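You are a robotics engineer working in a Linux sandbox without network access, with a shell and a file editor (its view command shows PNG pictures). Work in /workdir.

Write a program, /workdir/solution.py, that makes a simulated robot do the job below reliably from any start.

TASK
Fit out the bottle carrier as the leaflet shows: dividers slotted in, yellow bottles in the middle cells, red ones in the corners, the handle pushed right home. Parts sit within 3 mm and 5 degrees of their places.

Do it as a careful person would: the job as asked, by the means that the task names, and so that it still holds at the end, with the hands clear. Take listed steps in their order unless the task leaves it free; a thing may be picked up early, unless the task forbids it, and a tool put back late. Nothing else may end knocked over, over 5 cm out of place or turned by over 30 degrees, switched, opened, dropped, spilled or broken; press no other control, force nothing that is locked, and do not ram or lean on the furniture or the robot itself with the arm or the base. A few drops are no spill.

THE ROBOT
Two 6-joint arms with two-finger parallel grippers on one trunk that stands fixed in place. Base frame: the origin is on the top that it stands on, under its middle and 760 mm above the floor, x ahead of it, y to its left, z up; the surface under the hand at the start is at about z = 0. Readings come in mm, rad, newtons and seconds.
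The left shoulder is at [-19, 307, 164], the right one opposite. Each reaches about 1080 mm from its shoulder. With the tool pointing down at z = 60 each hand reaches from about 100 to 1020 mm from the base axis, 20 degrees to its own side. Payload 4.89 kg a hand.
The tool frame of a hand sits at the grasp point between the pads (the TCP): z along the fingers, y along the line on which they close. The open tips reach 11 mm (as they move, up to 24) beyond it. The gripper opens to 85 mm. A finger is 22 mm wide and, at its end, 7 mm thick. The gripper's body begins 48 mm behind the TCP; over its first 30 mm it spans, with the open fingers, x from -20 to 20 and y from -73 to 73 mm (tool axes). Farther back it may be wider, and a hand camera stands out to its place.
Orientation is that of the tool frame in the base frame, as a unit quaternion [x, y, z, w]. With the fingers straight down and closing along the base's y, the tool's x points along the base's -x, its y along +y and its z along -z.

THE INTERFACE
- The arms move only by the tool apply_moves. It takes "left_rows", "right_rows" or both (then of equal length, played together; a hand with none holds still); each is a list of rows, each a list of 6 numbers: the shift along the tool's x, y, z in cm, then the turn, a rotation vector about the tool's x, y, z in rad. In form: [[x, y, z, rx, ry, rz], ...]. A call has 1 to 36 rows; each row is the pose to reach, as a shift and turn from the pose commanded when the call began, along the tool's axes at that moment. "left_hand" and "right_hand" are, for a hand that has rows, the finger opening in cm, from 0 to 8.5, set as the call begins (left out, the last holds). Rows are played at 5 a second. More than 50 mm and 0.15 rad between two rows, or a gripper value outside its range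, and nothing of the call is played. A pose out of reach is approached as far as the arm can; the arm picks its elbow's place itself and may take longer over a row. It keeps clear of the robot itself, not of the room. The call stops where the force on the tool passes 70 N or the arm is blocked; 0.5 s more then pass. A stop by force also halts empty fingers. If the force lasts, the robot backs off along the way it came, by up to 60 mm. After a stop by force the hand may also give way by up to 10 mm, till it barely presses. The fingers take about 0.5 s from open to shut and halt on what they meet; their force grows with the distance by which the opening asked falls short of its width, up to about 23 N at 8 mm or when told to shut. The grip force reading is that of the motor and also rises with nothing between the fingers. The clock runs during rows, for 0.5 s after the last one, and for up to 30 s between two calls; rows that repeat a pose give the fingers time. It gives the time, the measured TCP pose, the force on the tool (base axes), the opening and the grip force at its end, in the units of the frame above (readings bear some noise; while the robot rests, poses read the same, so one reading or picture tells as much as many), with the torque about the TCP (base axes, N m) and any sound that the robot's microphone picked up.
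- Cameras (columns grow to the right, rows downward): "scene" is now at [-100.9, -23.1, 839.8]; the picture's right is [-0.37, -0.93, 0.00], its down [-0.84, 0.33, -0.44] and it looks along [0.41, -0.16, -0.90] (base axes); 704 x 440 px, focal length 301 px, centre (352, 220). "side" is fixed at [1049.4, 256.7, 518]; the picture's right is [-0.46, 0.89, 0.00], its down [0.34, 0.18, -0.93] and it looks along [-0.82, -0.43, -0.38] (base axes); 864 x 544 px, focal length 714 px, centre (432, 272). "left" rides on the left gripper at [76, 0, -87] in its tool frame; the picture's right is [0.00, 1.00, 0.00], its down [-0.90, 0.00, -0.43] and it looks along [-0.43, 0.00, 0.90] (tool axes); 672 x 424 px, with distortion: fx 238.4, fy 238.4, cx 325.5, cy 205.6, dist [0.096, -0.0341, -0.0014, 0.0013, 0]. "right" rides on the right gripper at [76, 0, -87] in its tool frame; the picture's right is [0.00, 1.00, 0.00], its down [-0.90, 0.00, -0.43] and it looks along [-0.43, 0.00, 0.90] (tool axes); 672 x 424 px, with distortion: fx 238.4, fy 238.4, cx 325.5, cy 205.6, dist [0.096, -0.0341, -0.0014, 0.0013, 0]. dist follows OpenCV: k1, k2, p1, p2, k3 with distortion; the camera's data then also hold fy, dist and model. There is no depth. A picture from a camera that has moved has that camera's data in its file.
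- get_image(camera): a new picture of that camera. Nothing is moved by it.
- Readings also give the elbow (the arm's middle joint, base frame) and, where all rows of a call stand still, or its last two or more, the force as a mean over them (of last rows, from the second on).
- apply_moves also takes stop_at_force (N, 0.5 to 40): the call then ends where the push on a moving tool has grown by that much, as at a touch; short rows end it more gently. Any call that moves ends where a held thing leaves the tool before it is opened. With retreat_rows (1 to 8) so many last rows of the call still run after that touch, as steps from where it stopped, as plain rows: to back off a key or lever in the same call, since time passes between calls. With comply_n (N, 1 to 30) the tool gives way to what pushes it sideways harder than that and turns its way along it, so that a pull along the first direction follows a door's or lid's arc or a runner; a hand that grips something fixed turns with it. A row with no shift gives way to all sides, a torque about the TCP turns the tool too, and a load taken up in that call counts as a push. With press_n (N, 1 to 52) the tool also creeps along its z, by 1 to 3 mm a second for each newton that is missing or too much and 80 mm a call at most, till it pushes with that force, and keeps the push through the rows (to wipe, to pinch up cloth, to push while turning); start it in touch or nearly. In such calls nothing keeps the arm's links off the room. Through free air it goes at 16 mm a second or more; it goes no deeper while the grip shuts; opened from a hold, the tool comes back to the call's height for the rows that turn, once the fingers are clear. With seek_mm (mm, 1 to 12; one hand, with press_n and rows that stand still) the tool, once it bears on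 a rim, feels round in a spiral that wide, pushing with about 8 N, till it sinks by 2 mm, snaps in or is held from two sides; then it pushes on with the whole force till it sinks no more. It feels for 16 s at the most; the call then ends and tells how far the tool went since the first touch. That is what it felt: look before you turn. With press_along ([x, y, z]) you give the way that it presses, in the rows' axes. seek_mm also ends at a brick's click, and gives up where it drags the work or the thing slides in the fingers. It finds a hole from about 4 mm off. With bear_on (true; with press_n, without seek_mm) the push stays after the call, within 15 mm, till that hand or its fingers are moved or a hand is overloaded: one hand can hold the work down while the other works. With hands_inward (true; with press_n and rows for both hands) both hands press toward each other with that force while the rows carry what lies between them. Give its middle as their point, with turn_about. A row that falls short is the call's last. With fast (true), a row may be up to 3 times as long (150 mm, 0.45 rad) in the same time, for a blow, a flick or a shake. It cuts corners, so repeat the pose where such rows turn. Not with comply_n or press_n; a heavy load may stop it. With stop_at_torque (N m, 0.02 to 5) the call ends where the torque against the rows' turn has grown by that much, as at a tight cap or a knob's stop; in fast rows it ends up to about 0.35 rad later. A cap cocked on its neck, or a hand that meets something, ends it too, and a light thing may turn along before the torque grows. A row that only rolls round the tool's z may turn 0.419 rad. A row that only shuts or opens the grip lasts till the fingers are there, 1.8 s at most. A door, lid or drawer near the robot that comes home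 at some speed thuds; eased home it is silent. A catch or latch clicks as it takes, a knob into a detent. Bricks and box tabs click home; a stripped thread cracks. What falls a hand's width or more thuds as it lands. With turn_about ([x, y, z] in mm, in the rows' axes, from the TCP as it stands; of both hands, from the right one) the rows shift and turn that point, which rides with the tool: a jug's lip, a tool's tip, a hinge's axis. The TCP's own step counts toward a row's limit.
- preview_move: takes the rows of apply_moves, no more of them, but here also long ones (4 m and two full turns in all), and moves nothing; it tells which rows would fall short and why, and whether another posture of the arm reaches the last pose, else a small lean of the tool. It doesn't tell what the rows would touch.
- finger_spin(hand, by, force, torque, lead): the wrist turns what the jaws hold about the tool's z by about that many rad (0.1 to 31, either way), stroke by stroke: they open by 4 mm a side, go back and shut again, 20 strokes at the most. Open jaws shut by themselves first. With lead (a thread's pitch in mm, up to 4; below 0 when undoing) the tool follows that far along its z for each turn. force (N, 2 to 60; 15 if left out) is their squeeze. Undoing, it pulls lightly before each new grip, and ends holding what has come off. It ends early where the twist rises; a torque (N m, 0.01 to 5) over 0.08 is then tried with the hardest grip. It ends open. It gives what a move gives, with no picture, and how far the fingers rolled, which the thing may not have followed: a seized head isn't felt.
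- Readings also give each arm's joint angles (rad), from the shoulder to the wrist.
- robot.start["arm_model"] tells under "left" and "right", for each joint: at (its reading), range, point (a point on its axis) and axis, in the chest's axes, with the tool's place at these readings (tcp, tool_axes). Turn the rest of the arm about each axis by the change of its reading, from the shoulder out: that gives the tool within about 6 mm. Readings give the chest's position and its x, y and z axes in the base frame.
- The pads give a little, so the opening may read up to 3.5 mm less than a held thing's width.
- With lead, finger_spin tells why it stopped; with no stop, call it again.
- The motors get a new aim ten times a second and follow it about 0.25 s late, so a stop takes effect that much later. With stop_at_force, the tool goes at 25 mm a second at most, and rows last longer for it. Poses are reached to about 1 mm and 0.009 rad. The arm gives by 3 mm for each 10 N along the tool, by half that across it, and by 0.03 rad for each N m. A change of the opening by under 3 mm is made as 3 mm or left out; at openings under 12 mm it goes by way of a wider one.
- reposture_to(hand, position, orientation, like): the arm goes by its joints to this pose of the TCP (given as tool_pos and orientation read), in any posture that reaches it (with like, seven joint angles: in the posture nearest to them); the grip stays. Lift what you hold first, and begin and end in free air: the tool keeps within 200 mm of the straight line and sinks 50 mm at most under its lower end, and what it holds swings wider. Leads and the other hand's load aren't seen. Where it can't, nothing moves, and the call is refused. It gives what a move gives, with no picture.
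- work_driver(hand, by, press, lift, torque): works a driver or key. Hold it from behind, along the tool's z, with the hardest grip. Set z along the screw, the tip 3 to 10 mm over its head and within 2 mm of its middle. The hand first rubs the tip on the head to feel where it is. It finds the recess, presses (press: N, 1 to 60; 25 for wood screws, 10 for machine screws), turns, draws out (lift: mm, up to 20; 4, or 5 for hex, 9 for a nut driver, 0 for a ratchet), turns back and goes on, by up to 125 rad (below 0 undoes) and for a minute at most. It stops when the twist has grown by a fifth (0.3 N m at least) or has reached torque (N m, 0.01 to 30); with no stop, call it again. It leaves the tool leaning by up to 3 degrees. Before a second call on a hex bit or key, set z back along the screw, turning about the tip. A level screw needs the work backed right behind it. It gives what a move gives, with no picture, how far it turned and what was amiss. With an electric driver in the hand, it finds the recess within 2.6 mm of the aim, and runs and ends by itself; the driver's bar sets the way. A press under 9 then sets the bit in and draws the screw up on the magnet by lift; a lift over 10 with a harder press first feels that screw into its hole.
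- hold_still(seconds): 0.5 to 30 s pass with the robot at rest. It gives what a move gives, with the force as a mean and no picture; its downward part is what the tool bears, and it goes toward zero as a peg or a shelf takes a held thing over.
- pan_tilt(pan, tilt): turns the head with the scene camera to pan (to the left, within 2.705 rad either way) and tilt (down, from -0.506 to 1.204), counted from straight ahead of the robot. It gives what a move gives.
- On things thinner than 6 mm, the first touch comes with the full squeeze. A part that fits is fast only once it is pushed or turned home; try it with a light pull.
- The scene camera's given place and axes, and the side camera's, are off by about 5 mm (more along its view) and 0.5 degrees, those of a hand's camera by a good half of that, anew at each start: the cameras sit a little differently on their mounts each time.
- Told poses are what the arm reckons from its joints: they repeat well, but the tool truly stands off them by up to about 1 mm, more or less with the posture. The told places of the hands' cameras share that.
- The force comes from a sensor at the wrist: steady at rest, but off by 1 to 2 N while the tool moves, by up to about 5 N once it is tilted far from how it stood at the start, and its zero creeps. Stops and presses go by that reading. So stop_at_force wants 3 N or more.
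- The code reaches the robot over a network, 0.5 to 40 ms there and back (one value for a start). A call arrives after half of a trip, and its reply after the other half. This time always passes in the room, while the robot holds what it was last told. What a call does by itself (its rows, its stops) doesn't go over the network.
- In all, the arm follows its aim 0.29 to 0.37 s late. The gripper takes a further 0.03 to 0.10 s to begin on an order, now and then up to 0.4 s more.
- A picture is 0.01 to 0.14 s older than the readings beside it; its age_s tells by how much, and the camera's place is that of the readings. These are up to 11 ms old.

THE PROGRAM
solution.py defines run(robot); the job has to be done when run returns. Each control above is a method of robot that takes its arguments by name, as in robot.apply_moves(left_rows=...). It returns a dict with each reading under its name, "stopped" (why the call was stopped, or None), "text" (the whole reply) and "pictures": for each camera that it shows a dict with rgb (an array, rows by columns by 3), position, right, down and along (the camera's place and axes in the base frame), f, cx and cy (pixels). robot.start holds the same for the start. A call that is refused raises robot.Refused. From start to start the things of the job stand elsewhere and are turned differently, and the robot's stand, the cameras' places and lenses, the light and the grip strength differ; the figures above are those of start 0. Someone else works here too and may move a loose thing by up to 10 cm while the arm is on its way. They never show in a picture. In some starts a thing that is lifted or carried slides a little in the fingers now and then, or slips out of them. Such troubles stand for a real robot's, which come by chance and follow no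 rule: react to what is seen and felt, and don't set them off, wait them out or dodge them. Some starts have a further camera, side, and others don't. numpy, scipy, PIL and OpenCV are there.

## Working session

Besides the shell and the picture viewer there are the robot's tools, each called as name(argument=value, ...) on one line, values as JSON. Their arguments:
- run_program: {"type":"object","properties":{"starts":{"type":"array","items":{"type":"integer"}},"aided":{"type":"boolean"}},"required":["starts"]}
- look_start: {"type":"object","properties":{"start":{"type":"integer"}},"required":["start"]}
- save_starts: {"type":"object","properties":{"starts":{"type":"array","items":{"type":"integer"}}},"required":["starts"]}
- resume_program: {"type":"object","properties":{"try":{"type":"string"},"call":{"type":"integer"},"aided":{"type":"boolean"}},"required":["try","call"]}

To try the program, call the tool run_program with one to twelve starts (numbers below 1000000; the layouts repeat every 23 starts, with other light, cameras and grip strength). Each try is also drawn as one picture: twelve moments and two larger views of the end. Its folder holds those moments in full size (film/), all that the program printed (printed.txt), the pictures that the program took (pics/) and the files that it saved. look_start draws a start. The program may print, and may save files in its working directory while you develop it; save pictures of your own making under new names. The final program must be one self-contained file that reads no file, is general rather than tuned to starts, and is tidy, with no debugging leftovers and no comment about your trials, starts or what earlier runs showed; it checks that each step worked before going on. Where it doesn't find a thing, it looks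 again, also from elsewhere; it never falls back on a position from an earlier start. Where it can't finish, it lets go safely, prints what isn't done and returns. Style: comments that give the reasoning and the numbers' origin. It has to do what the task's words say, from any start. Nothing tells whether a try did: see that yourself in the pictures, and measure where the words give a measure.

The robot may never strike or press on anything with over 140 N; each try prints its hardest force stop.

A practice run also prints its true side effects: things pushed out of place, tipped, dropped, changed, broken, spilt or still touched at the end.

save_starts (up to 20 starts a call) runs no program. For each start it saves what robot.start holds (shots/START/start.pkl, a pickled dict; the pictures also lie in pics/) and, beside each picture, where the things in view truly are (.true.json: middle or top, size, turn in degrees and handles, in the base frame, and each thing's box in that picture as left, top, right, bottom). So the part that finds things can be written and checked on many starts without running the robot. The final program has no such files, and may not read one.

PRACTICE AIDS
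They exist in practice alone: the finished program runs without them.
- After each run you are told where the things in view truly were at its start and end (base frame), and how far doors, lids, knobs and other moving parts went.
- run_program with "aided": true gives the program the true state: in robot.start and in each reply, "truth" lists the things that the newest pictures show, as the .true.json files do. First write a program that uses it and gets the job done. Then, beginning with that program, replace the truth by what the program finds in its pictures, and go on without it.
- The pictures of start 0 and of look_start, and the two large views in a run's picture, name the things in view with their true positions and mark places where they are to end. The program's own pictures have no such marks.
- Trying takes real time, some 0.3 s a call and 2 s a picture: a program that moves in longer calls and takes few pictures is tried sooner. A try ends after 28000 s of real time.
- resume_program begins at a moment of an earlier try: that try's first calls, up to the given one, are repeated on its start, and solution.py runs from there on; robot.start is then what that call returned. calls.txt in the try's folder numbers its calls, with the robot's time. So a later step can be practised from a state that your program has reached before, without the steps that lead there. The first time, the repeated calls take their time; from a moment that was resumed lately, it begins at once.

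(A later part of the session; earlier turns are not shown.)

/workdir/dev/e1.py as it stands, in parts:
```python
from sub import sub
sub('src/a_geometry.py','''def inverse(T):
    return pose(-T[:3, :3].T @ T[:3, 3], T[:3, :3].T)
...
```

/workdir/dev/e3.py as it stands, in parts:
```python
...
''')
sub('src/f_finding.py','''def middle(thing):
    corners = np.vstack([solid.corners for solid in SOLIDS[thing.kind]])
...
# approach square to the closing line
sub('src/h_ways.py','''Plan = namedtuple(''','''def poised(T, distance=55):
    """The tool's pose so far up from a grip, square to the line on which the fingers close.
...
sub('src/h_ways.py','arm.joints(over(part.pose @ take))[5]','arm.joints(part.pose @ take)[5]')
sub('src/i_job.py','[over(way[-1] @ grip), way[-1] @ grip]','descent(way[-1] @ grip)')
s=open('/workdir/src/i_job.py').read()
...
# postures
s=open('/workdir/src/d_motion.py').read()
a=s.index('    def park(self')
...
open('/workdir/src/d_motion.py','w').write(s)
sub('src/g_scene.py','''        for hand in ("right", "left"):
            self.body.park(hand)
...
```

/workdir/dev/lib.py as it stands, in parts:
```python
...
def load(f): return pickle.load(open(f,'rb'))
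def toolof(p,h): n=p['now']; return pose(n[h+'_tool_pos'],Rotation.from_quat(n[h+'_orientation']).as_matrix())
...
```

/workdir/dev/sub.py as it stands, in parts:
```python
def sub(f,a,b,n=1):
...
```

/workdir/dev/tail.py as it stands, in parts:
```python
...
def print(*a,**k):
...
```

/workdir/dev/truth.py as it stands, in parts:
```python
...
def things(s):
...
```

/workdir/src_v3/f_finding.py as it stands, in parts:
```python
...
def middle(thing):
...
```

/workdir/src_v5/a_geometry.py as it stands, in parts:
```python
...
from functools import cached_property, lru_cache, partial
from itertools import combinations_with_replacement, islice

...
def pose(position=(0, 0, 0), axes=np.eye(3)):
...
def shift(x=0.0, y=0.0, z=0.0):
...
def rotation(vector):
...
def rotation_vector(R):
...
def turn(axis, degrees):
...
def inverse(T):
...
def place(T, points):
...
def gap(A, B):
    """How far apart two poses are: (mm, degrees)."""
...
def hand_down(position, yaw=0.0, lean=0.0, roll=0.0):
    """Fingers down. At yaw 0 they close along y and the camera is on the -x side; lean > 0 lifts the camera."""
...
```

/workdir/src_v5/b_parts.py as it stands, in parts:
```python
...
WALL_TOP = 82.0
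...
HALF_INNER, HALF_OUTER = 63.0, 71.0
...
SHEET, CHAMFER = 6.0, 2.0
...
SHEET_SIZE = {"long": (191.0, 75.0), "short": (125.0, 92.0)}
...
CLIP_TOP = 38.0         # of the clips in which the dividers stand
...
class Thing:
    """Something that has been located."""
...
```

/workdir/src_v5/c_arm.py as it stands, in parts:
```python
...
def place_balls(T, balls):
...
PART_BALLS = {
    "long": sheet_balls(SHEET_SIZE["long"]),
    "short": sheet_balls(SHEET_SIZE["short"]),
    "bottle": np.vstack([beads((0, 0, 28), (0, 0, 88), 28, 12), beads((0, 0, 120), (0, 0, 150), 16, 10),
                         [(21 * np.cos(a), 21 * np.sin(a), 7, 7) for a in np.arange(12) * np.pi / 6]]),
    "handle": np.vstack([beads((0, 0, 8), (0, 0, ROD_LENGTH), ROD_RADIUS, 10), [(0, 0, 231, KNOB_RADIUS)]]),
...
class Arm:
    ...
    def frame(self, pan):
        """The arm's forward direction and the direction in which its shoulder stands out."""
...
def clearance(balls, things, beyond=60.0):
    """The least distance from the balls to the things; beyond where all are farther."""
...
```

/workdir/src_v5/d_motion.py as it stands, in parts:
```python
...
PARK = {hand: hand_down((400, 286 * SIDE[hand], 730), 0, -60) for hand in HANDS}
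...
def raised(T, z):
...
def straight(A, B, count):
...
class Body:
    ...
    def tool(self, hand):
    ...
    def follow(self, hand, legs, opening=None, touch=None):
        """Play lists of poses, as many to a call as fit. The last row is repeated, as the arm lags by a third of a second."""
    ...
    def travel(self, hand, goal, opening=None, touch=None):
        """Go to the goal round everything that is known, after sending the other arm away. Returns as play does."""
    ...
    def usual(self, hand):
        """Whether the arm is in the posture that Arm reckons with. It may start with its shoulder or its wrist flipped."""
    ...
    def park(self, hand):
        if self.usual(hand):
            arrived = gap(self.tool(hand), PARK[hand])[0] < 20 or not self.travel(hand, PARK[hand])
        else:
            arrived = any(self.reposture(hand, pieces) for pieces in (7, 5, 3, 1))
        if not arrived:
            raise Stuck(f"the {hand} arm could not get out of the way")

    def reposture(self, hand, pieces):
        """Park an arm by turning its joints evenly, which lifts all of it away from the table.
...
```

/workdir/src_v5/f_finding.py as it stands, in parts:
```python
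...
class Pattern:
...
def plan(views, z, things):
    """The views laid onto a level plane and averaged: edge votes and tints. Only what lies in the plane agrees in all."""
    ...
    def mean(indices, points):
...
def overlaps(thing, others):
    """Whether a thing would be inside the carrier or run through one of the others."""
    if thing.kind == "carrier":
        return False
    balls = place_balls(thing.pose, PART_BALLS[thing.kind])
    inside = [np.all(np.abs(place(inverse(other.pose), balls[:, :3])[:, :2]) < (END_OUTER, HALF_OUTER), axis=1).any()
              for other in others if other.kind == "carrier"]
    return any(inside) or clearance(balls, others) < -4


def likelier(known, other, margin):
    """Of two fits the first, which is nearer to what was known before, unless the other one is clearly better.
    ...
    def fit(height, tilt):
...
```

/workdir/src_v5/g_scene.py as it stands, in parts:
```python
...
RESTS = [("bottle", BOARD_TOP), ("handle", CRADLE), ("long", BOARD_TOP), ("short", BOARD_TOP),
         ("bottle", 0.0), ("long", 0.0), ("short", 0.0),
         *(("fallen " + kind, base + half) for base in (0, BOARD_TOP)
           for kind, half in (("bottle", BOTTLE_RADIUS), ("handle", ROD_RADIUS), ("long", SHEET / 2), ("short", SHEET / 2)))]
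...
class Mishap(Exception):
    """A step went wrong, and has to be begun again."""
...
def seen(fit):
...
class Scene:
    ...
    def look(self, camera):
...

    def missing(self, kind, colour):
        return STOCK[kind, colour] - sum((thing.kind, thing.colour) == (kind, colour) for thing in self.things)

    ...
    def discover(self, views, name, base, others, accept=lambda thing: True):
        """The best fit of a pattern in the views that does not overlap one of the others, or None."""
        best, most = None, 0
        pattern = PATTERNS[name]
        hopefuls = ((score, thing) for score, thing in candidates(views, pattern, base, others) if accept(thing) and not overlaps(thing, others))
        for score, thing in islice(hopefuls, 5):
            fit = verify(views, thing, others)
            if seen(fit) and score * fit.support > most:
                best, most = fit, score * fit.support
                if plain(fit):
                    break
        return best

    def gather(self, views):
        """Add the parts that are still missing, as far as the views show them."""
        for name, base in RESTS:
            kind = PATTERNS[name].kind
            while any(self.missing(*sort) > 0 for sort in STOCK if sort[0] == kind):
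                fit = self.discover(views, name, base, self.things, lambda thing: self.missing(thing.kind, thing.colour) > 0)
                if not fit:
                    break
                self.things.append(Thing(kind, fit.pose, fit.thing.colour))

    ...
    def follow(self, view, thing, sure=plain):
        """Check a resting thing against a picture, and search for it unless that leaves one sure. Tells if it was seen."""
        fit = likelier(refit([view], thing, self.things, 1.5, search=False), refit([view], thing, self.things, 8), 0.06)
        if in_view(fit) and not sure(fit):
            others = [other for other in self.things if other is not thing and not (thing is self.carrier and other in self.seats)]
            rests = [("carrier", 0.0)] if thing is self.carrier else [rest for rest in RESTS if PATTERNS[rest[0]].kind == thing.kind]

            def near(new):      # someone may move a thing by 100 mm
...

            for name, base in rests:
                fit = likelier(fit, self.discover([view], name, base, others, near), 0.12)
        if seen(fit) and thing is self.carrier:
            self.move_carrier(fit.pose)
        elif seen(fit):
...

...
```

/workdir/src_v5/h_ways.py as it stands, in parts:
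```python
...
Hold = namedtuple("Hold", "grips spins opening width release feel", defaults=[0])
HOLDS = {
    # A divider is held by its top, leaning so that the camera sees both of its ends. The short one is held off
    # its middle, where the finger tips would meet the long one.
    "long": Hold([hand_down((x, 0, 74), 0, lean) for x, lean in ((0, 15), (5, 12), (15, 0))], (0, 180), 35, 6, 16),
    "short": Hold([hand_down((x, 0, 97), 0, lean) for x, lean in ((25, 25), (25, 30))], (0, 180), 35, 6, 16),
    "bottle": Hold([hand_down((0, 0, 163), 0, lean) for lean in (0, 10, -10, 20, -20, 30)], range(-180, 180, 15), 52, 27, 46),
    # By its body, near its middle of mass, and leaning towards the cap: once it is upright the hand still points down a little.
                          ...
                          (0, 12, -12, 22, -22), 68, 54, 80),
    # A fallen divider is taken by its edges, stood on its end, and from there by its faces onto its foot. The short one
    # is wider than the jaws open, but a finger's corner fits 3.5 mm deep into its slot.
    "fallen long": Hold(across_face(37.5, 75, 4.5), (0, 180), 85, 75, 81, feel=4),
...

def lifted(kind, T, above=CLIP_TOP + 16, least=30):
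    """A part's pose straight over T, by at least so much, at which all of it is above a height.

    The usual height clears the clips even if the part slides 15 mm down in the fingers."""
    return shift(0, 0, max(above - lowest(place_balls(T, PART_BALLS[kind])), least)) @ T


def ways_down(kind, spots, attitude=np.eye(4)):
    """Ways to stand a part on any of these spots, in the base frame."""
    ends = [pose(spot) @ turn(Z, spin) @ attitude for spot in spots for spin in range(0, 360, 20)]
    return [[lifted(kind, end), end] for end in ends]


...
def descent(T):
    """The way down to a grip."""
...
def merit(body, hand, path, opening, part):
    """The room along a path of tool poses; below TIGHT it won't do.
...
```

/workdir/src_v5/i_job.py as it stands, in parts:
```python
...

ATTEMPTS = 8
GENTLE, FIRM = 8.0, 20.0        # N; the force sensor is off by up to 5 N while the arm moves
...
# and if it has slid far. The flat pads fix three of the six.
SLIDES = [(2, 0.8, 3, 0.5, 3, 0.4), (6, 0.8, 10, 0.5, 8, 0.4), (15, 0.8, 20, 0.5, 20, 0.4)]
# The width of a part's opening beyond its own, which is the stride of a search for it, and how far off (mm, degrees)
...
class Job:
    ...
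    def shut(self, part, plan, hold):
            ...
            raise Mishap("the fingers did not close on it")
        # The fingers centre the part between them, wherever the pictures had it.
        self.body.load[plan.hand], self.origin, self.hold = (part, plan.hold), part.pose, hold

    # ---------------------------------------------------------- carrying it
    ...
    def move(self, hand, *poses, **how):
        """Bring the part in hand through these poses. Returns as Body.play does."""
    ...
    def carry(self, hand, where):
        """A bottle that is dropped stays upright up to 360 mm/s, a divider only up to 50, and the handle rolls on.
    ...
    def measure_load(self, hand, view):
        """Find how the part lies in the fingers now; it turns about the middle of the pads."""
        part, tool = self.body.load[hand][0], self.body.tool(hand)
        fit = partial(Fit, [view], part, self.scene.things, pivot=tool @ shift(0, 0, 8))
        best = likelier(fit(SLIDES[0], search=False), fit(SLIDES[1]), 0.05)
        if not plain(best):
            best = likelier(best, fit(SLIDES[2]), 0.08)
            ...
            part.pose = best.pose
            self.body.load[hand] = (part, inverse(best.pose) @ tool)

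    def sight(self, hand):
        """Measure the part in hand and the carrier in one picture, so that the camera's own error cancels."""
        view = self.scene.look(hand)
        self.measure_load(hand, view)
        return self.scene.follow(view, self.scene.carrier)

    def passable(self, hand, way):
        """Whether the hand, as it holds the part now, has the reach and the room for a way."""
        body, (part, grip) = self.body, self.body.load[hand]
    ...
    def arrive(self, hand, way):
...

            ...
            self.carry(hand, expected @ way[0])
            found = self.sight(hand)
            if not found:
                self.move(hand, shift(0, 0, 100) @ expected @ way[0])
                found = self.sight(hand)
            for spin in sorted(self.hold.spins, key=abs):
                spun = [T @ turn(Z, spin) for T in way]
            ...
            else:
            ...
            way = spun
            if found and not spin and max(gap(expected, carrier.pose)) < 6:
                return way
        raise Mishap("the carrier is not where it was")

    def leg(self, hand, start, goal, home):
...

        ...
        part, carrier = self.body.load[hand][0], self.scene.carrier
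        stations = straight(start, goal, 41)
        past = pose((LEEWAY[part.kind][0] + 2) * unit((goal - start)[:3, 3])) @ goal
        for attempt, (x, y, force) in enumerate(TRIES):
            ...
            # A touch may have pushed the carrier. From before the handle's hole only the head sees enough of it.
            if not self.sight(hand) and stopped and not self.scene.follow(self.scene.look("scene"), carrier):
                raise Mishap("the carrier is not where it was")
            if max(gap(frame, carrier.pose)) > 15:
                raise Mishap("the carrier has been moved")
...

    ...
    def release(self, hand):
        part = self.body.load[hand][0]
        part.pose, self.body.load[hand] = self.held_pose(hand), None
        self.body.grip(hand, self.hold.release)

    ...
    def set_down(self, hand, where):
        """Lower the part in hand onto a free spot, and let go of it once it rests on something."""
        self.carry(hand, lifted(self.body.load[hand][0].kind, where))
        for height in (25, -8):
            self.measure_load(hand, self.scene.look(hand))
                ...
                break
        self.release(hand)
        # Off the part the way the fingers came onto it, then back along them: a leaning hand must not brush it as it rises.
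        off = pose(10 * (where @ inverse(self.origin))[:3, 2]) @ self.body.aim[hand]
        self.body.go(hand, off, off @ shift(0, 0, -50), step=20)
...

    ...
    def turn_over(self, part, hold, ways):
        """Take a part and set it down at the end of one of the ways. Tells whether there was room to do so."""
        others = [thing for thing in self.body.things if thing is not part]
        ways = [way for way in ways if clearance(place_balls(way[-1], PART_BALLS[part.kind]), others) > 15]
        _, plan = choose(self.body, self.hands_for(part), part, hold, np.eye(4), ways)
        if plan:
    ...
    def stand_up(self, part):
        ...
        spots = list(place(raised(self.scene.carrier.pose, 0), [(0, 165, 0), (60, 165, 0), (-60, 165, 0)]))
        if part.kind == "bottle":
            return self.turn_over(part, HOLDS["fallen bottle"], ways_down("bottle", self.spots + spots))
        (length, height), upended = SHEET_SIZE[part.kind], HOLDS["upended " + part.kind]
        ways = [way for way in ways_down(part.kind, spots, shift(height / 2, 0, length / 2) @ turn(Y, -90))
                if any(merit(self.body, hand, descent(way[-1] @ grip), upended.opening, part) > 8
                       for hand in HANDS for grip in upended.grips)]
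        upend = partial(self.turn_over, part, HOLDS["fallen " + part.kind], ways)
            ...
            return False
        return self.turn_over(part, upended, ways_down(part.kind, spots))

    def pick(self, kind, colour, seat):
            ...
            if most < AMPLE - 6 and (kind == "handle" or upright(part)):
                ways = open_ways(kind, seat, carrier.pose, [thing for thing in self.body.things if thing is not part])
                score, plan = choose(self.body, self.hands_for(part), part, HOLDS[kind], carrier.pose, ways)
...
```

```bash
cd /workdir; cat dev/tail.py 2>/dev/null; echo -----; cat dev/fakerun.py; echo ----; cat dev/lib.py; echo ----; cat dev/brief.sh; cat dev/resume.py; cat dev/x_go.py
```

```text
# ---- development logging only
import pickle as _pk, sys as _sys, time as _tm, traceback as _tb
_L=open('log.txt','w'); _S={'n':0,'truth':None}
def _log(*a): print(*a,file=_L,flush=True)
def _r(v,n=1): return np.round(np.asarray(v,float),n).tolist()
def _stack():
    f=_sys._getframe(2); out=[]
    while f and f.f_code.co_name!='run':
        n=f.f_code.co_name
        if n not in('play','follow','go','move','<listcomp>','_look','step','put_in','wrapped','look_from') or (n=='follow' and 'view' in f.f_locals): out.append(n)
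        f=f.f_back
    return '<'.join(out[:3])
class _Logged:
    def __init__(s,robot): s.r=robot; s.start=robot.start; s.Refused=robot.Refused
    def __getattr__(s,k): return getattr(s.r,k)
    def apply_moves(s,**a):
        n=s.r.apply_moves(**a); h='left' if 'left_rows' in a else 'right'
        extra=[l for l in n['text'].split('\n') if not l.startswith(('left_','right_','chest','head','t:','left joints','right joints','truth'))]
        ex=' '.join(extra).replace('the force on the tool changed by as much as was asked; the commanded pose now lies on the row\'s line, as far along as the tool got','TOUCH')
        _log(f"  {h[0]} t{n['t']} n{len(a[h+'_rows'])} f{a.get('stop_at_force','')} p{n[h+'_tool_pos']} F{n[h+'_force']} M{n[h+'_torque']} w{n[h+'_width']} {_stack()}",ex[:200])
        return n
    def reposture_to(s,**a):
        try: n=s.r.reposture_to(**a)
        except s.Refused as e: _log('REPOSTURE refused',e); raise
        h=a['hand']; _log('REPOSTURE',h,n['t'],n[h+'_tool_pos'],n[h+'_joint angles'],_r(a['like'],2),n['stopped']); return n
    def get_image(s,camera):
        r=s.r.get_image(camera=camera); _S['pic']=dict(r['pictures'][camera]); _S['truth']=r.get('truth'); return r
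_NAMES={'long':'long divider','short':'short divider','handle':'carrier handle','carrier':'bottle carrier'}
def _err(th):
    ts=[t for t in _S['truth'] or [] if t['name']==(_NAMES.get(th.kind) or f'small {th.colour} bottle')]
    if not ts: return ''
    t=min(ts,key=lambda t:np.linalg.norm(middle(th)-t['centre']))
    out=f"ERR{_r(middle(th)-t['centre'])} tilt {t['tilt']}/{angle_between(th.pose[:3,2],Z):.1f}"
    if th.kind in('carrier','long','short'): out+=f" dyaw {(heading(th.pose[:3,0])-t['yaw']+90)%180-90:.1f}"
    return out
_look0=Scene.look
def _look(self,camera):
    v=_look0(self,camera); p=_S['pic']; _S['n']+=1; b=self.body; tag=_stack(); al=self.things+[l[0] for l in b.load.values() if l and l[0] not in self.things]
    p.update(truth=_S['truth'],camera=camera,mount=self.mounts[camera],now={k:x for k,x in b.now.items() if k not in('pictures','truth','arm_model')},
             things=[(t.kind,t.pose,t.colour,t in self.seats) for t in al],load={h:(al.index(l[0]),l[1]) for h,l in b.load.items() if l})
    nm=f"{_S['n']:03d}_{tag.split('<')[0]}"; _pk.dump(p,open(nm+'.pkl','wb')); _log('PIC',nm,camera,tag,'cpu %.0f'%_tm.process_time()); return v
Scene.look=_look
_fit0=Fit.__init__
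def _fit(self,views,thing,*a,**k):
    _fit0(self,views,thing,*a,**k); tag=_stack()
    if 'discover' not in tag and 'calibrate' not in tag and 'verify' not in tag:
        _log(f"      fit {thing.kind} s{self.support:.2f} n{self.count} {_r(self.numbers)} sd{_r(getattr(self,'spread',0),2)} {_err(Thing(thing.kind,self.pose,thing.colour))} {tag.split('<')[0]}")
Fit.__init__=_fit
def _wrap(owner,nm,after):
    f=getattr(owner,nm) if owner else globals()[nm]
    def wrapped(*a,**k):
        r=f(*a,**k); after(r,*a,**k); return r
    setattr(owner,nm,wrapped) if owner else globals().__setitem__(nm,wrapped)
def _after_survey(r,self,**k):
    for t in self.things[1:]: _log('   KNOWN',t.kind,t.colour,_r(middle(t)),'seated' if t in self.seats else '')
_wrap(Scene,'survey',_after_survey)
_wrap(Scene,'discover',lambda r,self,views,nm,*a,**k:_log('      discover',nm,len(views),r and (round(r.support,2),r.count,_r(middle(Thing(r.thing.kind,r.pose))))))
_wrap(None,'choose',lambda r,body,hands,part,*a,**k:_log('CHOSE',part.kind,_r(middle(part),0),round(r[0],1),r[1] and (r[1].hand,_r(r[1].hold[:3,3],0),'lean',_r(angle_between((part.pose@r[1].hold)[:3,2],-Z),0)),'cpu %.0f'%_tm.process_time()))
_wrap(Job,'settle',lambda r,self,*a:_log('SETTLED',r))
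_wrap(Job,'press',lambda r,self,*a:_log('PRESSED',r))
_step0=Job.step
def _step(self,steps):
    a=steps[0]; _log('=== STEP',a[:2],_r(a[2][:3,3])); return _step0(self,steps)
Job.step=_step
_print=print
def print(*a,**k):
    _print(*a,**k)
    if 'file' not in k: _log('>>>',*a)
_run=run
def run(robot):
    try: _run(_Logged(robot))
    except Exception: print(_tb.format_exc())
-----
import sys,time,io,contextlib,numpy as np
sys.path.insert(0,'/workdir/dev')
import lib,types,truth,pickle
from lib import *
class Fake:
    class Refused(Exception): pass
    def __init__(s,n):
        s.start=pickle.load(open(f'/workdir/shots/{n}/start.pkl','rb')); s.now=dict(s.start); s.now['text']=''; s.now['stopped']=None
        s.b=Body(s); s.T={h:s.b.tool(h) for h in HANDS}; s.t=0; s.calls=0; s.n=n; s.w=10
    def set(s,h,T,q=None):
        s.T[h]=T; q=s.b.arms[h].joints(T) if q is None else q; assert q is not None
        s.now=dict(s.now); s.now[h+'_tool_pos']=T[:3,3].round(1).tolist(); s.now[h+'_orientation']=Rotation.from_matrix(T[:3,:3]).as_quat().tolist(); s.now[h+'_joint angles']=np.insert(q,2,0).tolist(); s.now['t']=round(s.t,1)
    def apply_moves(s,**a):
        h='left' if 'left_rows' in a else 'right'; rows=a[h+'_rows']; assert 1<=len(rows)<=36
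        P=np.eye(4); s.calls+=1
        for r in rows:
            Q=pose(np.array(r[:3])*10,rotation(r[3:])); d,g=gap(P,Q); assert d<=50 and g<=8.59,(d,g); P=Q
            s.t+=max(.2,d/25 if 'stop_at_force' in a else 0)
        s.t+=.5; s.set(h,s.T[h]@P)
        if h+'_hand' in a: assert 0<=a[h+'_hand']<=8.5; s.now[h+'_width']=a[h+'_hand']*10 or s.w
        return s.now
    def reposture_to(s,hand,position,orientation,like): s.set(hand,pose(position,Rotation.from_quat(orientation).as_matrix()),np.delete(like,2)); return s.now
    def pan_tilt(s,**a): return s.now
LOG=[]
def survey(self,first=False):
    r=self.body.robot
    if not first: raise Stuck('resurvey')
    T=truth.things(r.n); th=true_things(T)
    for t in th:
        if t.kind=='bottle' and t.t['tilt']>45: t.pose=pose(t.t['centre'])@turn(Z,{6:-72,15:49}[r.n%23])@shift(-82.5)@ON_SIDE
    if not any(t.kind=='carrier' for t in th): th.append(Thing('carrier',pose((225,{228:-117,278:-67,328:-17}[[int(t['centre'][1]) for t in T if 'carafe' in t['name']][0]],0))@turn(Z,-90)))
    self.look_down(); self.things+=th; self.carrier=[t for t in th if t.kind=='carrier'][0]; self.move_carrier(self.carrier.pose)
    for hand in('right','left'):
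        a=len(self.look_from(hand,[hand_down(self.carrier.pose[:3,3]+290*Z,SIDE[hand]*yaw,10) for yaw in (0,90,-90)])),len(self.look_from(hand,self.lookouts(hand,False)))
        if a!=(3,2): LOG.append(('views',hand,a))
def look(self,camera):
    for hand,load in self.body.load.items():
        if load: load[0].pose=self.body.tool(hand)@inverse(load[1])
Scene.survey=survey; Scene.look=look; Scene.follow=lambda *a,**k:True
class F:
    def __init__(s,views,thing,*a,**k): s.thing=thing; s.pose=thing.pose; s.support=1 if thing.kind!='handle' or len(a)<3 or abs(thing.pose[1,3]-(a[2][1,3]+101-BALANCED))<3 else .9; s.count=199
lib.Fit=F; lib.shows_colour=lambda *a:True
_shut=Job.shut
def shut(self,part,plan,hold): self.body.robot.w=hold.width; _shut(self,part,plan,hold)
Job.shut=shut
_press=Job.press
def press(self,*a): r=_press(self,*a); return r if r is None else 0
Job.press=press
_move=Job.move
def move(self,hand,*p,**k):
    if k.get('step')==2: assert self.body.legs(hand,self.body.aim[hand],[T@self.body.load[hand][1] for T in p],1,2); return 'touched'
    return _move(self,hand,*p,**k)
Job.move=move
_go=Body.go
def go(self,hand,*g,**k):
    if k.get('step')==3: return 'touched'
    return _go(self,hand,*g,**k)
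Body.go=go
_lf=Scene.look_from
def lf(self,hand,poses):
    r=_lf(self,hand,poses)
    if len(r)!=len(poses): LOG.append(f'LOOK{len(r)}/{len(poses)}')
    return r
Scene.look_from=lf
_ch=lib.choose
def ch(body,hands,part,*a,**k):
    r=_ch(body,hands,part,*a,**k); LOG.append(f"{part.kind[0]}{r[1].hand[0].upper() if r[1] else ''}{r[0]:.0f}"+(f"/{angle_between((part.pose@r[1].hold)[:3,2],-Z):.0f}" if r[1] else '')); return r
lib.choose=ch
if __name__=='__main__':
  for n in map(int,sys.argv[1:]):
    f=Fake(n); t=time.time(); o=io.StringIO(); LOG.clear()
    with contextlib.redirect_stdout(o): run(f)
    print(n,'t',round(f.t),'calls',f.calls,'cpu',round(time.time()-t),*LOG,o.getvalue().replace('\n',' | '),flush=True)
----
import glob,pickle,sys,os,time
sys.path.insert(0,'/workdir/dev')
for _f in sorted(glob.glob('/workdir/src/[a-z]_*.py')): exec(compile(open(_f).read(),_f,'exec'))
_d=pickle.load(open('/workdir/shots/12/start.pkl','rb'))
ARMS={h:Arm(h,_d['arm_model'][h],np.array(_d['chest position'])) for h in HANDS}
def load(f): return pickle.load(open(f,'rb'))
def toolof(p,h): n=p['now']; return pose(n[h+'_tool_pos'],Rotation.from_quat(n[h+'_orientation']).as_matrix())
def blockers(p):
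    n=p['now']; cam=np.array(p['position'])
    b=np.vstack([x for h in HANDS for x in (*ARMS[h].links(np.delete(n[h+'_joint angles'],2)),place_balls(toolof(p,h),gripper_balls(n[h+'_width'])))])
    return b[np.linalg.norm(b[:,:3]-cam,axis=1)>b[:,3]+30]
def view(f,corr=np.eye(4)):
    p=load(f) if isinstance(f,str) else f; v=View(p,corr,blockers(p)); v.p=p; v.name=f if isinstance(f,str) else ''; return v
NAMES={'long':'long divider','short':'short divider','handle':'carrier handle','carrier':'bottle carrier'}
def true_pose(kind,t):
    c=np.array(t['centre'])
    if kind=='carrier': return pose((*c[:2],0))@turn(Z,t['yaw'])
    if kind in('long','short'): return pose(c)@turn(Z,t['yaw'])@shift(0,0,-t['size'][2]/2)
    if kind=='bottle': return pose((*c[:2],t['foot_top_z'][0]))
    return pose(c)@turn(Z,t['yaw']+90)@shift(-121)@turn(Y,90)
def true_things(truth):
    out=[]
    for t in truth:
        kind=next((k for k,v in NAMES.items() if v==t['name']),'bottle' if 'small' in t['name'] else None)
        if kind: th=Thing(kind,true_pose(kind,t),t['name'].split()[1] if kind=='bottle' else None); th.t=t; out.append(th)
    return out
def draw(v,items,scale=2,crop=None,gain=1.3,label=''):
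    im=np.clip(cv2.resize(v.p['rgb'][:,:,::-1],None,fx=scale,fy=scale,interpolation=cv2.INTER_CUBIC)*float(gain),0,255).astype(np.uint8)
    for th,others in items:
        e=Edges(v,th,others)
        if not len(e.at): continue
        o,w=e.nearest(1.2)
        for a,oo,ww in zip(e.at,o,w):
            c=(0,255,0) if abs(oo)<.8 and ww>.4 else (0,0,255) if ww>.4 else (255,128,0)
            cv2.circle(im,tuple(np.rint(((a+.5)*scale-.5)*16).astype(int)),16,c,-1,cv2.LINE_AA,4)
    if crop: im=im[int(crop[1]*scale):int(crop[3]*scale),int(crop[0]*scale):int(crop[2]*scale)].copy()
    cv2.putText(im,label or os.path.basename(v.name),(8,22),0,.6,(0,255,255),2); return im
def sheet(ims,cols,out='/workdir/dev/m.png'):
    H=max(i.shape[0] for i in ims);W=max(i.shape[1] for i in ims)
    ims=[cv2.copyMakeBorder(i,0,H-i.shape[0],0,W-i.shape[1],0) for i in ims]
    while len(ims)%cols: ims.append(np.zeros_like(ims[0]))
    cv2.imwrite(out,np.vstack([np.hstack(ims[i:i+cols]) for i in range(0,len(ims),cols)]))
np.set_printoptions(precision=2,suppress=True,linewidth=170)
@lru_cache(None)
def cal(run):
    out={}
    for h,tag in(('right','r'),('left','l')):
        V=[view(f) for f in sorted(glob.glob(f'/workdir/runs/{run}/*cal{tag}.pkl'))]
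        oth=[t for t in true_things(V[0].p['truth']) if t.kind!='carrier']
        y={'0':-117,'2':-117,'7':-117,'8':-17}[run.split('start')[1]]
        out[h],out['C']=calibrate(V,Thing('carrier',pose((228,y-4,0))@turn(Z,-88)),oth)
    out['scene']=np.eye(4); return out
def cview(run,i):
    f=glob.glob(f'/workdir/runs/{run}/{i:03d}_*pkl')[0] if isinstance(i,int) else i; p=load(f); v=view(p,cal(run)[p['camera']]); v.name=f; return v
def lview(run,i):
    f=glob.glob(f'/workdir/runs/{run}/{i:03d}_*pkl')[0]; p=load(f); v=view(p,p['mount']); v.name=f
    v.things=[Thing(k,T,c) for k,T,c,s in p['things']]; v.carrier=next((t for t in v.things if t.kind=='carrier'),None)
    v.held=next((v.things[i] for i,G in p['load'].values()),None); return v
def raw(v,scale=2,crop=None,gain=1.3): return draw(v,[],scale,crop,gain)
----
#!/bin/bash
# brief.sh RUN FROM TO : compact log
sed -n "${2:-1},${3:-\$}p" /workdir/runs/$1/log.txt | grep -v "KNOWN\|<survey\|discover.*np.float\|^PIC.*survey" | sed -e 's/ sd\[[^]]*\]//' -e 's/<_step//' -e 's/ M\[[^]]*\]//' -e 's/ cpu [0-9]*//' -e 's/stopped in row/row/' -e 's/ (left hand)//' -e 's/ (right hand)//' -e 's/      fit/   f/' -e 's/, /,/g' | cut -c1-${W:-170}
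"""python resume.py RUN PIC script : builds solution.py = src + tail + state of that picture + dev/script.py (defines trial(job))."""
import sys,glob,pickle,base64,subprocess,numpy as np
run,pic,script=sys.argv[1],int(sys.argv[2]),sys.argv[3]
P=[pickle.load(open(f,'rb')) for f in sorted(glob.glob(f'/workdir/runs/{run}/[0-9]*.pkl'))[:pic]]
p=P[-1]; mounts={q['camera']:q['mount'].tolist() for q in P}
n=int(run.split('start')[1]); st=pickle.load(open(f'/workdir/shots/{n%23}/start.pkl','rb'))
state=dict(mounts=mounts,things=[(k,T.tolist(),c,s) for k,T,c,s in p['things']],load={h:(i,G.tolist()) for h,(i,G) in p['load'].items()},now=p['now'],arm_model=st['arm_model'])
state['now']={k:v for k,v in state['now'].items() if k!='text'}
open('/workdir/dev/state.py','w').write(f'''_STATE={state!r}
def _run(robot):
    robot.start={{**_STATE['now'],'arm_model':_STATE['arm_model']}}
    job=Job(robot); s=job.scene; s.things.clear()
    for k,T,c,seated in _STATE['things']:
        t=Thing(k.replace('mast','fixtures'),np.array(T),c); s.things.append(t)
        if k=='carrier': s.carrier=t
        if seated: s.seats[t]=inverse(s.carrier.pose)@t.pose
    s.mounts.update({{k:np.array(v) for k,v in _STATE['mounts'].items()}})
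    for h,(i,G) in _STATE['load'].items(): job.body.load[h]=(s.things[i],np.array(G)); job.origin=s.things[i].pose; job.hold=HOLDS[s.things[i].kind]
    trial(job)
''')
subprocess.run(['python','/workdir/dev/build.py','tail','state',script])
calls=[l.split() for l in open(f'/workdir/runs/{run}/calls.txt') if 'get_image' in l]; print('try',run,'call',calls[pic-1][0])
def trial(job):
    job.scene.survey()
    left=[s for s in STEPS if not any(close(s[2],q,(5,190)) and p.kind==s[0] for p,q in job.scene.seats.items())]
    print('step done',job.step(left))
```

```bash
cd /workdir/dev; cat > t_res.py <<'E'
from lib import *
R=[]
for run in sorted(glob.glob('/workdir/runs/03[68]*')):
    P=sorted(glob.glob(run+'/[0-9]*.pkl')); prev=None
    for f in P:
        p=load(f)
        if p['load']:
            (h,(i,G)),=p['load'].items()
            if p['things'][i][0]=='bottle' and prev is not None and prev['load']:
                C=[T for k,T,c,s in p['things'] if k=='carrier'][0]
                held=inverse(C)@toolof(p,h)@inverse(G)
                if 55<held[2,3]<75:
                    n=np.array([66*np.rint(held[0,3]/66),33*np.sign(held[1,3])])
                    R.append((*(held[:2,3]-n),held[2,3]-65,*np.degrees(held[:2,2]),*(place(held,(0,0,163))[:2]-n)))
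        prev=p
R=np.array(R); print(len(R)); print('foot u v z, tilt u v, top u v'); print(R.mean(0)); print(R.std(0)); print(np.abs(R).max(0))
E
python t_res.py; python t_seat.py 03[68]
```

```text
84
foot u v z, tilt u v, top u v
[ 0.03  0.05  0.09 -0.01  0.02 -0.01  0.09]
[0.53 0.49 0.33 0.16 0.14 0.31 0.4 ]
[1.21 1.27 1.08 0.38 0.34 1.29 1.27]
036_start100 [225.0, -17.0, 110.0] -90.0 -1,-1 +2,+0 -1,+1 +1,-1 +0,-1 -1,+0
036_start101 [225.0, 24.0, 110.0] -91.0 +1,+1 -2,+2 -1,-1 +0,+1 -2,-1 -2,+1
036_start107 [224.0, -66.0, 110.0] -90.0 +0,+1 -2,+2 +2,-2 +1,+1 -1,+0 +0,+0
036_start113 [225.0, -116.0, 110.0] -90.0 +2,+0 +2,+0 +0,+0 +0,+0 -0,+0 -2,+1
036_start121 [225.0, -115.0, 110.0] -90.0 +0,+1 +1,+0 +0,+0 +0,+1 -0,+1 -1,+0
036_start153 [224.0, -66.0, 110.0] -90.0 -2,+1 +1,+1 +2,-1 +1,+1 -2,-1 -2,+0
036_start75 [225.0, -116.0, 110.0] -90.0 +0,+0 +1,+0 +1,-1 +0,+0 -1,+1 -1,-1
036_start84 [225.0, -65.0, 110.0] -90.0 +0,+0 -2,+1 +2,-1 +0,+0 -2,-1 -2,+0
038_start111 [226.0, -17.0, 110.0] -90.0 -1,+0 +1,+0 -1,+0 +0,+0 -2,-2 -2,+1
038_start114 [225.0, -115.0, 110.0] -90.0 +2,-1 +1,+0 -1,+0 +0,-1 -0,+0 -1,+1
038_start130 [224.0, -66.0, 110.0] -90.0 -1,+0 +0,+2 +2,+0 +0,+0 -2,-1 +0,+0
038_start44 [225.0, -117.0, 110.0] -90.0 -1,-1 +0,+0 -1,+1 +0,-1 -0,-1 -1,+0
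038_start47 [225.0, -66.0, 110.0] -90.0 +0,+0 +1,+1 +1,+0 -1,+0 -3,-1 -3,+2
038_start85 [225.0, -66.0, 110.0] -90.0 +0,+0 +0,+1 +0,+0 +1,+1 -2,+0 -1,+0
-66 -33 14 [-0.1   0.06] [1.07 0.69] 2.2
-66 33 14 [0.31 0.7 ] [1.29 0.78] 2.8
0 -33 14 [ 0.33 -0.29] [1.27 0.8 ] 2.8
0 33 14 [0.24 0.14] [0.56 0.74] 1.4
66 -33 14 [-1.24 -0.49] [1.04 0.82] 3.2
66 33 14 [-1.33  0.37] [0.79 0.73] 3.6
```

```bash
cd /workdir/dev; cat > e7.py <<'E'
from sub import sub
import os; os.chdir('/workdir')
H,J,G,D='src/h_ways.py','src/i_job.py','src/g_scene.py','src/d_motion.py'
sub(H,'''    # A divider is held by its top, leaning so that the camera sees both of its ends. The short one is held off
    # its middle, where the finger tips would meet the long one.
    "long": Hold([hand_down((x, 0, 74), 0, lean) for x, lean in ((0, 15), (5, 12), (15, 0))], (0, 180), 35, 6, 16),
    "short": Hold([hand_down((x, 0, 97), 0, lean) for x, lean in ((25, 25), (25, 30))], (0, 180), 35, 6, 16),
''','''    # A divider is held by its top, about 30 mm deep so that a slide does not lose it, and leaning so that the camera
    # sees both of its ends. The short one is held off its middle, where the finger tips would meet the long one.
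    "long": Hold([hand_down((x, 0, 64), 0, lean) for x, lean in ((0, 12), (0, 15), (10, 5))], (0, 180), 35, 6, 16),
    "short": Hold([hand_down((x, 0, z), 0, lean) for x, z, lean in ((32, 86, 25), (35, 84, 30))], (0, 180), 35, 6, 16),
''')
sub(H,'above=CLIP_TOP + 16','above=CLIP_TOP + 26')
sub(H,'slides 15 mm down','slides 25 mm down')
sub(H,'''def ways_down(kind, spots, attitude=np.eye(4)):
    """Ways to stand a part on any of these spots, in the base frame."""
    ends = [pose(spot) @ turn(Z, spin) @ attitude for spot in spots for spin in range(0, 360, 20)]
    return [[lifted(kind, end), end] for end in ends]
''','''def ways_down(kind, spots, others):
    """Ways to stand a part on any of these spots that is free, in the base frame."""
    ends = [pose(spot) @ turn(Z, spin) for spot in spots for spin in range(0, 360, 20)]
    return [[lifted(kind, end), end] for end in ends if clearance(place_balls(end, PART_BALLS[kind]), others) > 15]


def ways_onto_end(kind, carrier, tilt=8):
    """Ways to stand a divider on its end. Left free it would topple from a tilt of 2 degrees, so it leans on the carrier."""
    length, height = SHEET_SIZE[kind]
    leaning = shift(0, HALF_OUTER + 1 + WALL_TOP * np.tan(np.radians(tilt))) @ turn(X, tilt) @ shift(0, SHEET / 2)
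    ends = [raised(carrier, 0) @ shift(u) @ leaning @ turn(Z, spin) @ shift(height / 2, 0, length / 2) @ turn(Y, -90)
            for u in (-75, -45, 45, 75) for spin in (0, 180)]
    return [[lifted(kind, end), end] for end in ends]
''')
sub(H,'''    # A fallen divider is taken by its edges, stood on its end, and from there by its faces onto its foot. The short one
''','''    # A fallen divider is taken by its edges, set on its end, and from there by its faces onto its foot. The short one
''')
sub(J,'ATTEMPTS = 8','ATTEMPTS = 12')
sub(J,'(15, 0.8, 20, 0.5, 20, 0.4)]','(15, 0.8, 28, 0.5, 22, 0.4)]')
sub(J,'''        # The fingers centre the part between them, wherever the pictures had it.
        self.body.load[plan.hand], self.origin, self.hold = (part, plan.hold), part.pose, hold
''','''        # The pads centre the part and set it square, wherever the pictures had it. In their plane it is held as it stood.
        off = inverse(part.pose @ plan.hold) @ self.body.tool(plan.hand)
        grip = plan.hold @ pose(off[:3, 3] * (1, 0, 1), rotation(rotation_vector(off) * Y))
        self.body.load[plan.hand], self.origin, self.hold = (part, grip), part.pose, hold
''')
sub(J,'''        """Find how the part lies in the fingers now; it turns about the middle of the pads."""
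''','''        """Find how the part lies in the fingers now; it turns about the middle of the pads. Tells whether it was seen."""
''')
sub(J,'''        best = likelier(fit(SLIDES[0], search=False), fit(SLIDES[1]), 0.05)
''','''        if self.hold is HOLDS["bottle"]:    # it hangs from its cap, and the grip tells its tilt better than a picture
            best = fit((0, 0, 10, 0, 0, 0), pivot=part.pose)
        else:
            best = likelier(fit(SLIDES[0], search=False), fit(SLIDES[1]), 0.05)
''')
sub(J,'''            self.body.load[hand] = (part, inverse(best.pose) @ tool)

    def sight(self, hand):
        """Measure the part in hand and the carrier in one picture, so that the camera's own error cancels."""
        view = self.scene.look(hand)
        self.measure_load(hand, view)
        return self.scene.follow(view, self.scene.carrier)
''','''            self.body.load[hand] = (part, inverse(best.pose) @ tool)
        return seen(best)

    def sight(self, hand):
        """Measure the part in hand and the carrier in one picture, so that the camera's own error cancels.

        Tells of each whether it was seen."""
        view = self.scene.look(hand)
        return self.measure_load(hand, view), self.scene.follow(view, self.scene.carrier)
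''')
sub(J,'''            found = self.sight(hand)
            if not found:
                self.move(hand, shift(0, 0, 100) @ expected @ way[0])
                found = self.sight(hand)
''','''            found = self.sight(hand)
            if not all(found):
                self.move(hand, shift(0, 0, 100) @ expected @ way[0])
                found = np.logical_or(found, self.sight(hand))
''')
sub(J,'''            if found and not spin and max(gap(expected, carrier.pose)) < 6:
                return way
        raise Mishap("the carrier is not where it was")
''','''            if all(found) and not spin and max(gap(expected, carrier.pose)) < 6:
                return way
        raise Mishap("the carrier is not where it was" if found[0] else "it cannot be seen in the fingers")
''')
sub(J,'''        stations = straight(start, goal, 41)
''','''        stations, first = straight(start, goal, 41), carrier.pose
''')
sub(J,'if not self.sight(hand) and stopped','if not self.sight(hand)[1] and stopped')
sub(J,'if max(gap(frame, carrier.pose)) > 15:','if max(gap(first, carrier.pose)) > 18:')
sub(J,'''        self.carry(hand, lifted(self.body.load[hand][0].kind, where))
        for height in (25, -8):''','''        part = self.body.load[hand][0]
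        self.carry(hand, lifted(part.kind, where))
        for height in (25, -8):''')
sub(J,'''        self.release(hand)
        # Off the part''','''        self.release(hand)
        part.pose = where
        # Off the part''')
sub(J,'''        others = [thing for thing in self.body.things if thing is not part]
        ways = [way for way in ways if clearance(place_balls(way[-1], PART_BALLS[part.kind]), others) > 15]
''','')
sub(J,'''        if part.kind == "bottle":
            return self.turn_over(part, HOLDS["fallen bottle"], ways_down("bottle", self.spots + spots))
        (length, height), upended = SHEET_SIZE[part.kind], HOLDS["upended " + part.kind]
        ways = [way for way in ways_down(part.kind, spots, shift(height / 2, 0, length / 2) @ turn(Y, -90))
                if any(merit(self.body, hand, descent(way[-1] @ grip), upended.opening, part) > 8
''','''        if part.kind == "bottle":
            return self.turn_over(part, HOLDS["fallen bottle"], ways_down("bottle", self.spots + spots, self.scene.besides(part)))
        upended = HOLDS["upended " + part.kind]
        ways = [way for way in ways_onto_end(part.kind, self.scene.carrier.pose)
                if any(merit(self.body, hand, descent(way[-1] @ grip), upended.opening, part) > 4
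''')
sub(J,'ways_down(part.kind, spots))','ways_down(part.kind, spots, self.scene.besides(part)))')
sub(J,'[thing for thing in self.body.things if thing is not part])','self.scene.besides(part))')
sub(G,'''    def missing(self, kind, colour):''','''    def besides(self, part):
        return [thing for thing in self.things if thing is not part]

    def missing(self, kind, colour):''')
sub(G,'''            if seen(fit) and score * fit.support > most:
''','''            if seen(fit) and score * fit.support > most and not overlaps(Thing(thing.kind, fit.pose), others):
''')
sub(G,'''        """Add the parts that are still missing, as far as the views show them."""
        for name, base in RESTS:
''','''        """Add the parts that are still missing, as far as the views show them; first those that are beyond doubt."""
        for sure, (name, base) in product((plain, seen), RESTS):
''')
sub(G,'''                if not fit:
                    break
                self.things.append''','''                if not fit or not sure(fit):
                    break
                self.things.append''')
sub('src/a_geometry.py','combinations_with_replacement, islice','combinations_with_replacement, islice, product')
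sub('src/f_finding.py','''    """Whether a thing would be inside the carrier or run through one of the others."""''','''    """Whether a thing would be inside the carrier, run through one of the others, or be one of them once more."""''')
sub('src/f_finding.py','''    return any(inside) or clearance(balls, others) < -4''','''    again = [np.linalg.norm(middle(other) - middle(thing)) < 25 for other in others if other.kind == thing.kind]
    return any(inside) or any(again) or clearance(balls, others) < -4''')
sub(G,'''self.discover([view], name, base, others, near), 0.12)''','''self.discover([view], name, base, others, near), 0.12 if seen(fit) else 0.04)''')
sub(D,'''        if self.usual(hand):
            arrived = gap(self.tool(hand), PARK[hand])[0] < 20 or not self.travel(hand, PARK[hand])
        else:
            arrived = any(self.reposture(hand, pieces) for pieces in (7, 5, 3, 1))
        if not arrived:
            raise Stuck''','''        arrived = self.usual(hand) and (gap(self.tool(hand), PARK[hand])[0] < 20 or not self.travel(hand, PARK[hand]))
        if not arrived and not any(self.reposture(hand, pieces) for pieces in (7, 5, 3, 1)):
            raise Stuck''')
E
python e7.py; cd ..; grep -n "PRESSED\|>>>" runs/038_start98/log.txt | head -40
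```

```text
95:>>> The long divider: the carrier has been moved. Looking again.
196:>>> The long divider: it has been moved. Looking again.
285:>>> The long divider: it has been moved. Looking again.
364:>>> The long divider: it has been moved. Looking again.
506:>>> The long divider: it slipped from the fingers. Looking again.
610:PRESSED -0.0999999999999659
638:>>> The short divider: it slipped from the fingers. Looking again.
718:PRESSED None
722:PRESSED 0.10000000000006537
723:PRESSED None
724:PRESSED None
725:>>> The short divider: it is stuck above its place. Looking again.
776:>>> The short divider: it is not where it was. Looking again.
989:>>> The short divider: it did not go into its opening. Looking again.
1182:>>> The short divider: it did not go into its opening. Looking again.
1197:>>> Stopped: the right arm could not get out of the way.
1198:>>> Not done: short divider, short divider, yellow bottle, yellow bottle, red bottle, red bottle, red bottle, red bottle, handle.
```

```bash
cd /workdir/dev; W=200 ./brief.sh 038_start98 610 730 | grep -v "   f " | head -70; sed -n 1180,1198p ../runs/038_start98/log.txt | cut -c1-220
```

```text
PRESSED -0.0999999999999659
SETTLED True
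=== STEP ('short',None) [33.0,0.0,8.0]
CHOSE short [256.0,136.0,60.0] 5.5 ('left',[-25.0,0.0,97.0],'lean',25.0)
CHOSE short [244.0,47.0,61.0] 5.5 ('left',[-25.0,0.0,97.0],'lean',25.0)
  r t688.2 n16 f p[401.2,-285.2,729.7] F[-1.4,0.0,-1.2] w0.0 travel<park<travel 
  l t692.1 n16 f p[281.0,131.4,268.3] F[-0.8,-1.3,1.2] w34.8 travel<reach<take 
PIC 071_review left review<reach<take
  l t698.0 n9 f8.0 p[280.4,132.2,165.9] F[-0.3,-0.9,0.7] w34.8 reach<take 
PIC 072_review left review<reach<take
  l t702.0 n8 f8.0 p[280.5,131.9,111.5] F[-0.2,-1.5,1.1] w34.8 reach<take 
  l t703.9 n4 f p[280.5,131.8,111.5] F[-0.4,-2.6,1.4] w6.1 grip<shut<take 
  l t706.0 n7 f p[280.3,132.0,151.4] F[-0.2,-1.6,-0.4] w6.1 take 
  l t720.4 n30 f20.0 p[429.8,-126.5,150.6] F[0.2,-1.8,0.7] w0.0 travel<carry<arrive row 16: the held thing left the tool; the commanded pose is now the measured one
>>> The short divider: it slipped from the fingers. Looking again.
  l t722.1 n4 f p[429.9,-126.7,150.6] F[0.0,-1.5,0.8] w14.8 grip<let_go 
  l t724.4 n8 f p[430.0,-126.8,268.1] F[-0.1,-1.9,1.2] w14.8 rise<let_go 
  l t728.6 n18 f p[400.4,286.0,730.1] F[0.4,-0.7,-0.1] w14.8 travel<park<look_down 
  r t739.1 n15 f p[400.6,-285.5,729.9] F[-1.1,-0.3,-1.5] w0.0 travel<park<travel 
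      discover bottle 5 None
      discover short 5 None
      discover bottle 5 None
CHOSE short [407.0,-103.0,47.0] 5.6 ('left',[-25.0,0.0,97.0],'lean',25.0)
CHOSE short [244.0,47.0,61.0] 5.5 ('left',[-25.0,0.0,97.0],'lean',25.0)
  l t758.0 n11 f p[430.1,-113.1,267.3] F[0.0,-1.8,1.2] w34.8 travel<reach<take 
PIC 078_review left review<reach<take
  l t764.1 n9 f8.0 p[428.8,-111.4,152.8] F[0.0,-1.8,1.4] w34.8 reach<take 
PIC 079_review left review<reach<take
  l t768.0 n8 f8.0 p[429.4,-111.1,97.8] F[-0.1,-2.1,0.7] w34.8 reach<take 
  l t769.6 n4 f p[429.4,-111.1,97.9] F[-0.3,-2.3,1.1] w6.1 grip<shut<take 
  l t771.9 n8 f p[429.2,-111.6,150.8] F[0.1,-2.1,0.4] w6.1 take 
  l t780.2 n12 f20.0 p[320.1,-202.5,190.6] F[-0.7,-2.2,0.3] w6.1 travel<carry<arrive 
PIC 080_sight left sight<arrive
  l t788.0 n10 f6 p[175.9,-151.8,191.4] F[0.3,-2.1,1.1] w6.1 leg<advance 
PIC 081_sight left sight<leg<advance
  l t790.9 n10 f6 p[178.0,-147.8,190.7] F[-0.7,-1.6,0.4] w6.1 leg<advance 
PIC 082_sight left sight<leg<advance
  l t793.5 n7 f6 p[177.6,-148.1,168.0] F[-0.4,-2.8,1.3] w6.1 leg<advance 
PIC 083_sight left sight<leg<advance
  l t797.6 n8 f12 p[178.0,-148.8,106.5] F[-0.6,-1.9,0.7] w6.1 leg<advance 
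  l t799.2 n6 f8.0 p[178.1,-148.9,106.0] F[-0.6,-2.4,1.7] w6.1 leg<advance row 5: TOUCH
  l t800.8 n4 f p[177.1,-148.0,105.9] F[-0.5,-2.7,0.8] w15.9 grip<release 
  l t803.5 n10 f p[177.2,-147.3,267.3] F[-0.3,-1.9,0.4] w15.9 rise 
PRESSED None
  l t807.5 n16 f p[195.1,-153.2,267.9] F[-0.1,-0.7,0.9] w0.0 travel<press<press_down 
  l t814.4 n7 f25 p[195.3,-154.4,124.1] F[-1.9,0.6,15.6] w0.0 press<press_down<settle 
  l t816.8 n9 f p[194.9,-153.7,266.5] F[-0.2,-0.9,0.5] w0.0 rise<press<press_down 
PRESSED 0.10000000000006537
PRESSED None
PRESSED None
>>> The short divider: it is stuck above its place. Looking again.
  l t823.7 n20 f p[400.1,286.7,729.0] F[0.8,-0.7,0.1] w0.0 travel<park<look_down 
      fit carrier s0.81 n364 [9.9, 0.1, 0.2, -3.3] sd[0.12, 0.05, 0.11, 0.03] ERR[0.3, 0.7, 0.7] tilt 0/0.0 dyaw -0.5 fit
  r t1352.1 n13 f20.0 p[276.3, -186.5, 194.4] F[-1.1, -0.4, -1.8] M[0.06, -0.2, 0.06] w6.1 advance<_step 
>>> The short divider: it did not go into its opening. Looking again.
  r t1354.9 n11 f p[276.2, -186.7, 339.2] F[-1.6, -0.4, -2.1] M[0.07, -0.28, 0.08] w6.1 let_go<_step 
  r t1384.0 n35 f20.0 p[200.8, 54.7, 155.5] F[-0.7, -0.8, -0.8] M[0.15, -0.1, 0.09] w6.1 travel<carry<set_down 
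PIC 146_set_down right set_down<let_go<_step cpu 330
      fit short s0.71 n45 [0.1, 0.1, 0.2, -0.0, -0.1, 0.0] sd[0.21, 0.16, 0.22, 0.16, 0.31, 0.12] ERR[0.1, -0.1, 1.1] tilt 0/0.3 dyaw 0.3 measure_load
      fit short s0.71 n45 [-0.0, 0.1, 0.2, -0.0, 0.0, 0.0] sd[0.21, 0.16, 0.23, 0.16, 0.33, 0.12] ERR[0.1, -0.1, 1.1] tilt 0/0.2 dyaw 0.3 measure_load
  r t1386.3 n7 f8.0 p[200.9, 54.6, 141.0] F[-0.9, -0.5, -1.2] M[0.11, -0.16, 0.08] w6.1 set_down<let_go<_step 
PIC 147_set_down right set_down<let_go<_step cpu 330
      fit short s0.71 n45 [-0.2, 0.0, -0.3, -0.0, 0.0, 0.0] sd[0.21, 0.16, 0.22, 0.16, 0.31, 0.12] ERR[0.3, -0.2, 1.0] tilt 0/0.2 dyaw 0.3 measure_load
      fit short s0.71 n45 [-0.2, 0.0, -0.3, -0.0, 0.1, 0.0] sd[0.21, 0.16, 0.23, 0.16, 0.33, 0.12] ERR[0.3, -0.2, 1.0] tilt 0/0.3 dyaw 0.3 measure_load
  r t1389.0 n7 f8.0 p[201.1, 55.1, 116.1] F[-0.9, -0.2, 0.0] M[0.1, -0.18, 0.07] w6.1 set_down<let_go<_step stopped in row 7 (right hand): TOUCH
  r t1390.7 n4 f p[201.1, 55.1, 116.2] F[-0.2, -0.7, -1.1] M[0.12, -0.1, 0.08] w15.9 grip<release<set_down 
  r t1393.1 n9 f p[177.1, 58.3, 169.6] F[-0.8, 0.0, -1.1] M[0.04, -0.18, 0.03] w15.9 set_down<let_go<_step 
  r t1395.2 n7 f p[177.5, 58.4, 268.0] F[-0.5, -0.2, -1.3] M[0.07, -0.14, 0.05] w15.9 rise<set_down<let_go 
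  r t1397.3 n7 f p[177.7, 58.0, 419.4] F[-0.8, -0.6, -0.7] M[0.12, -0.15, 0.06] w15.9 look_down<survey<_step 
>>> Stopped: the right arm could not get out of the way.
>>> Not done: short divider, short divider, yellow bottle, yellow bottle, red bottle, red bottle, red bottle, red bottle, handle.
```

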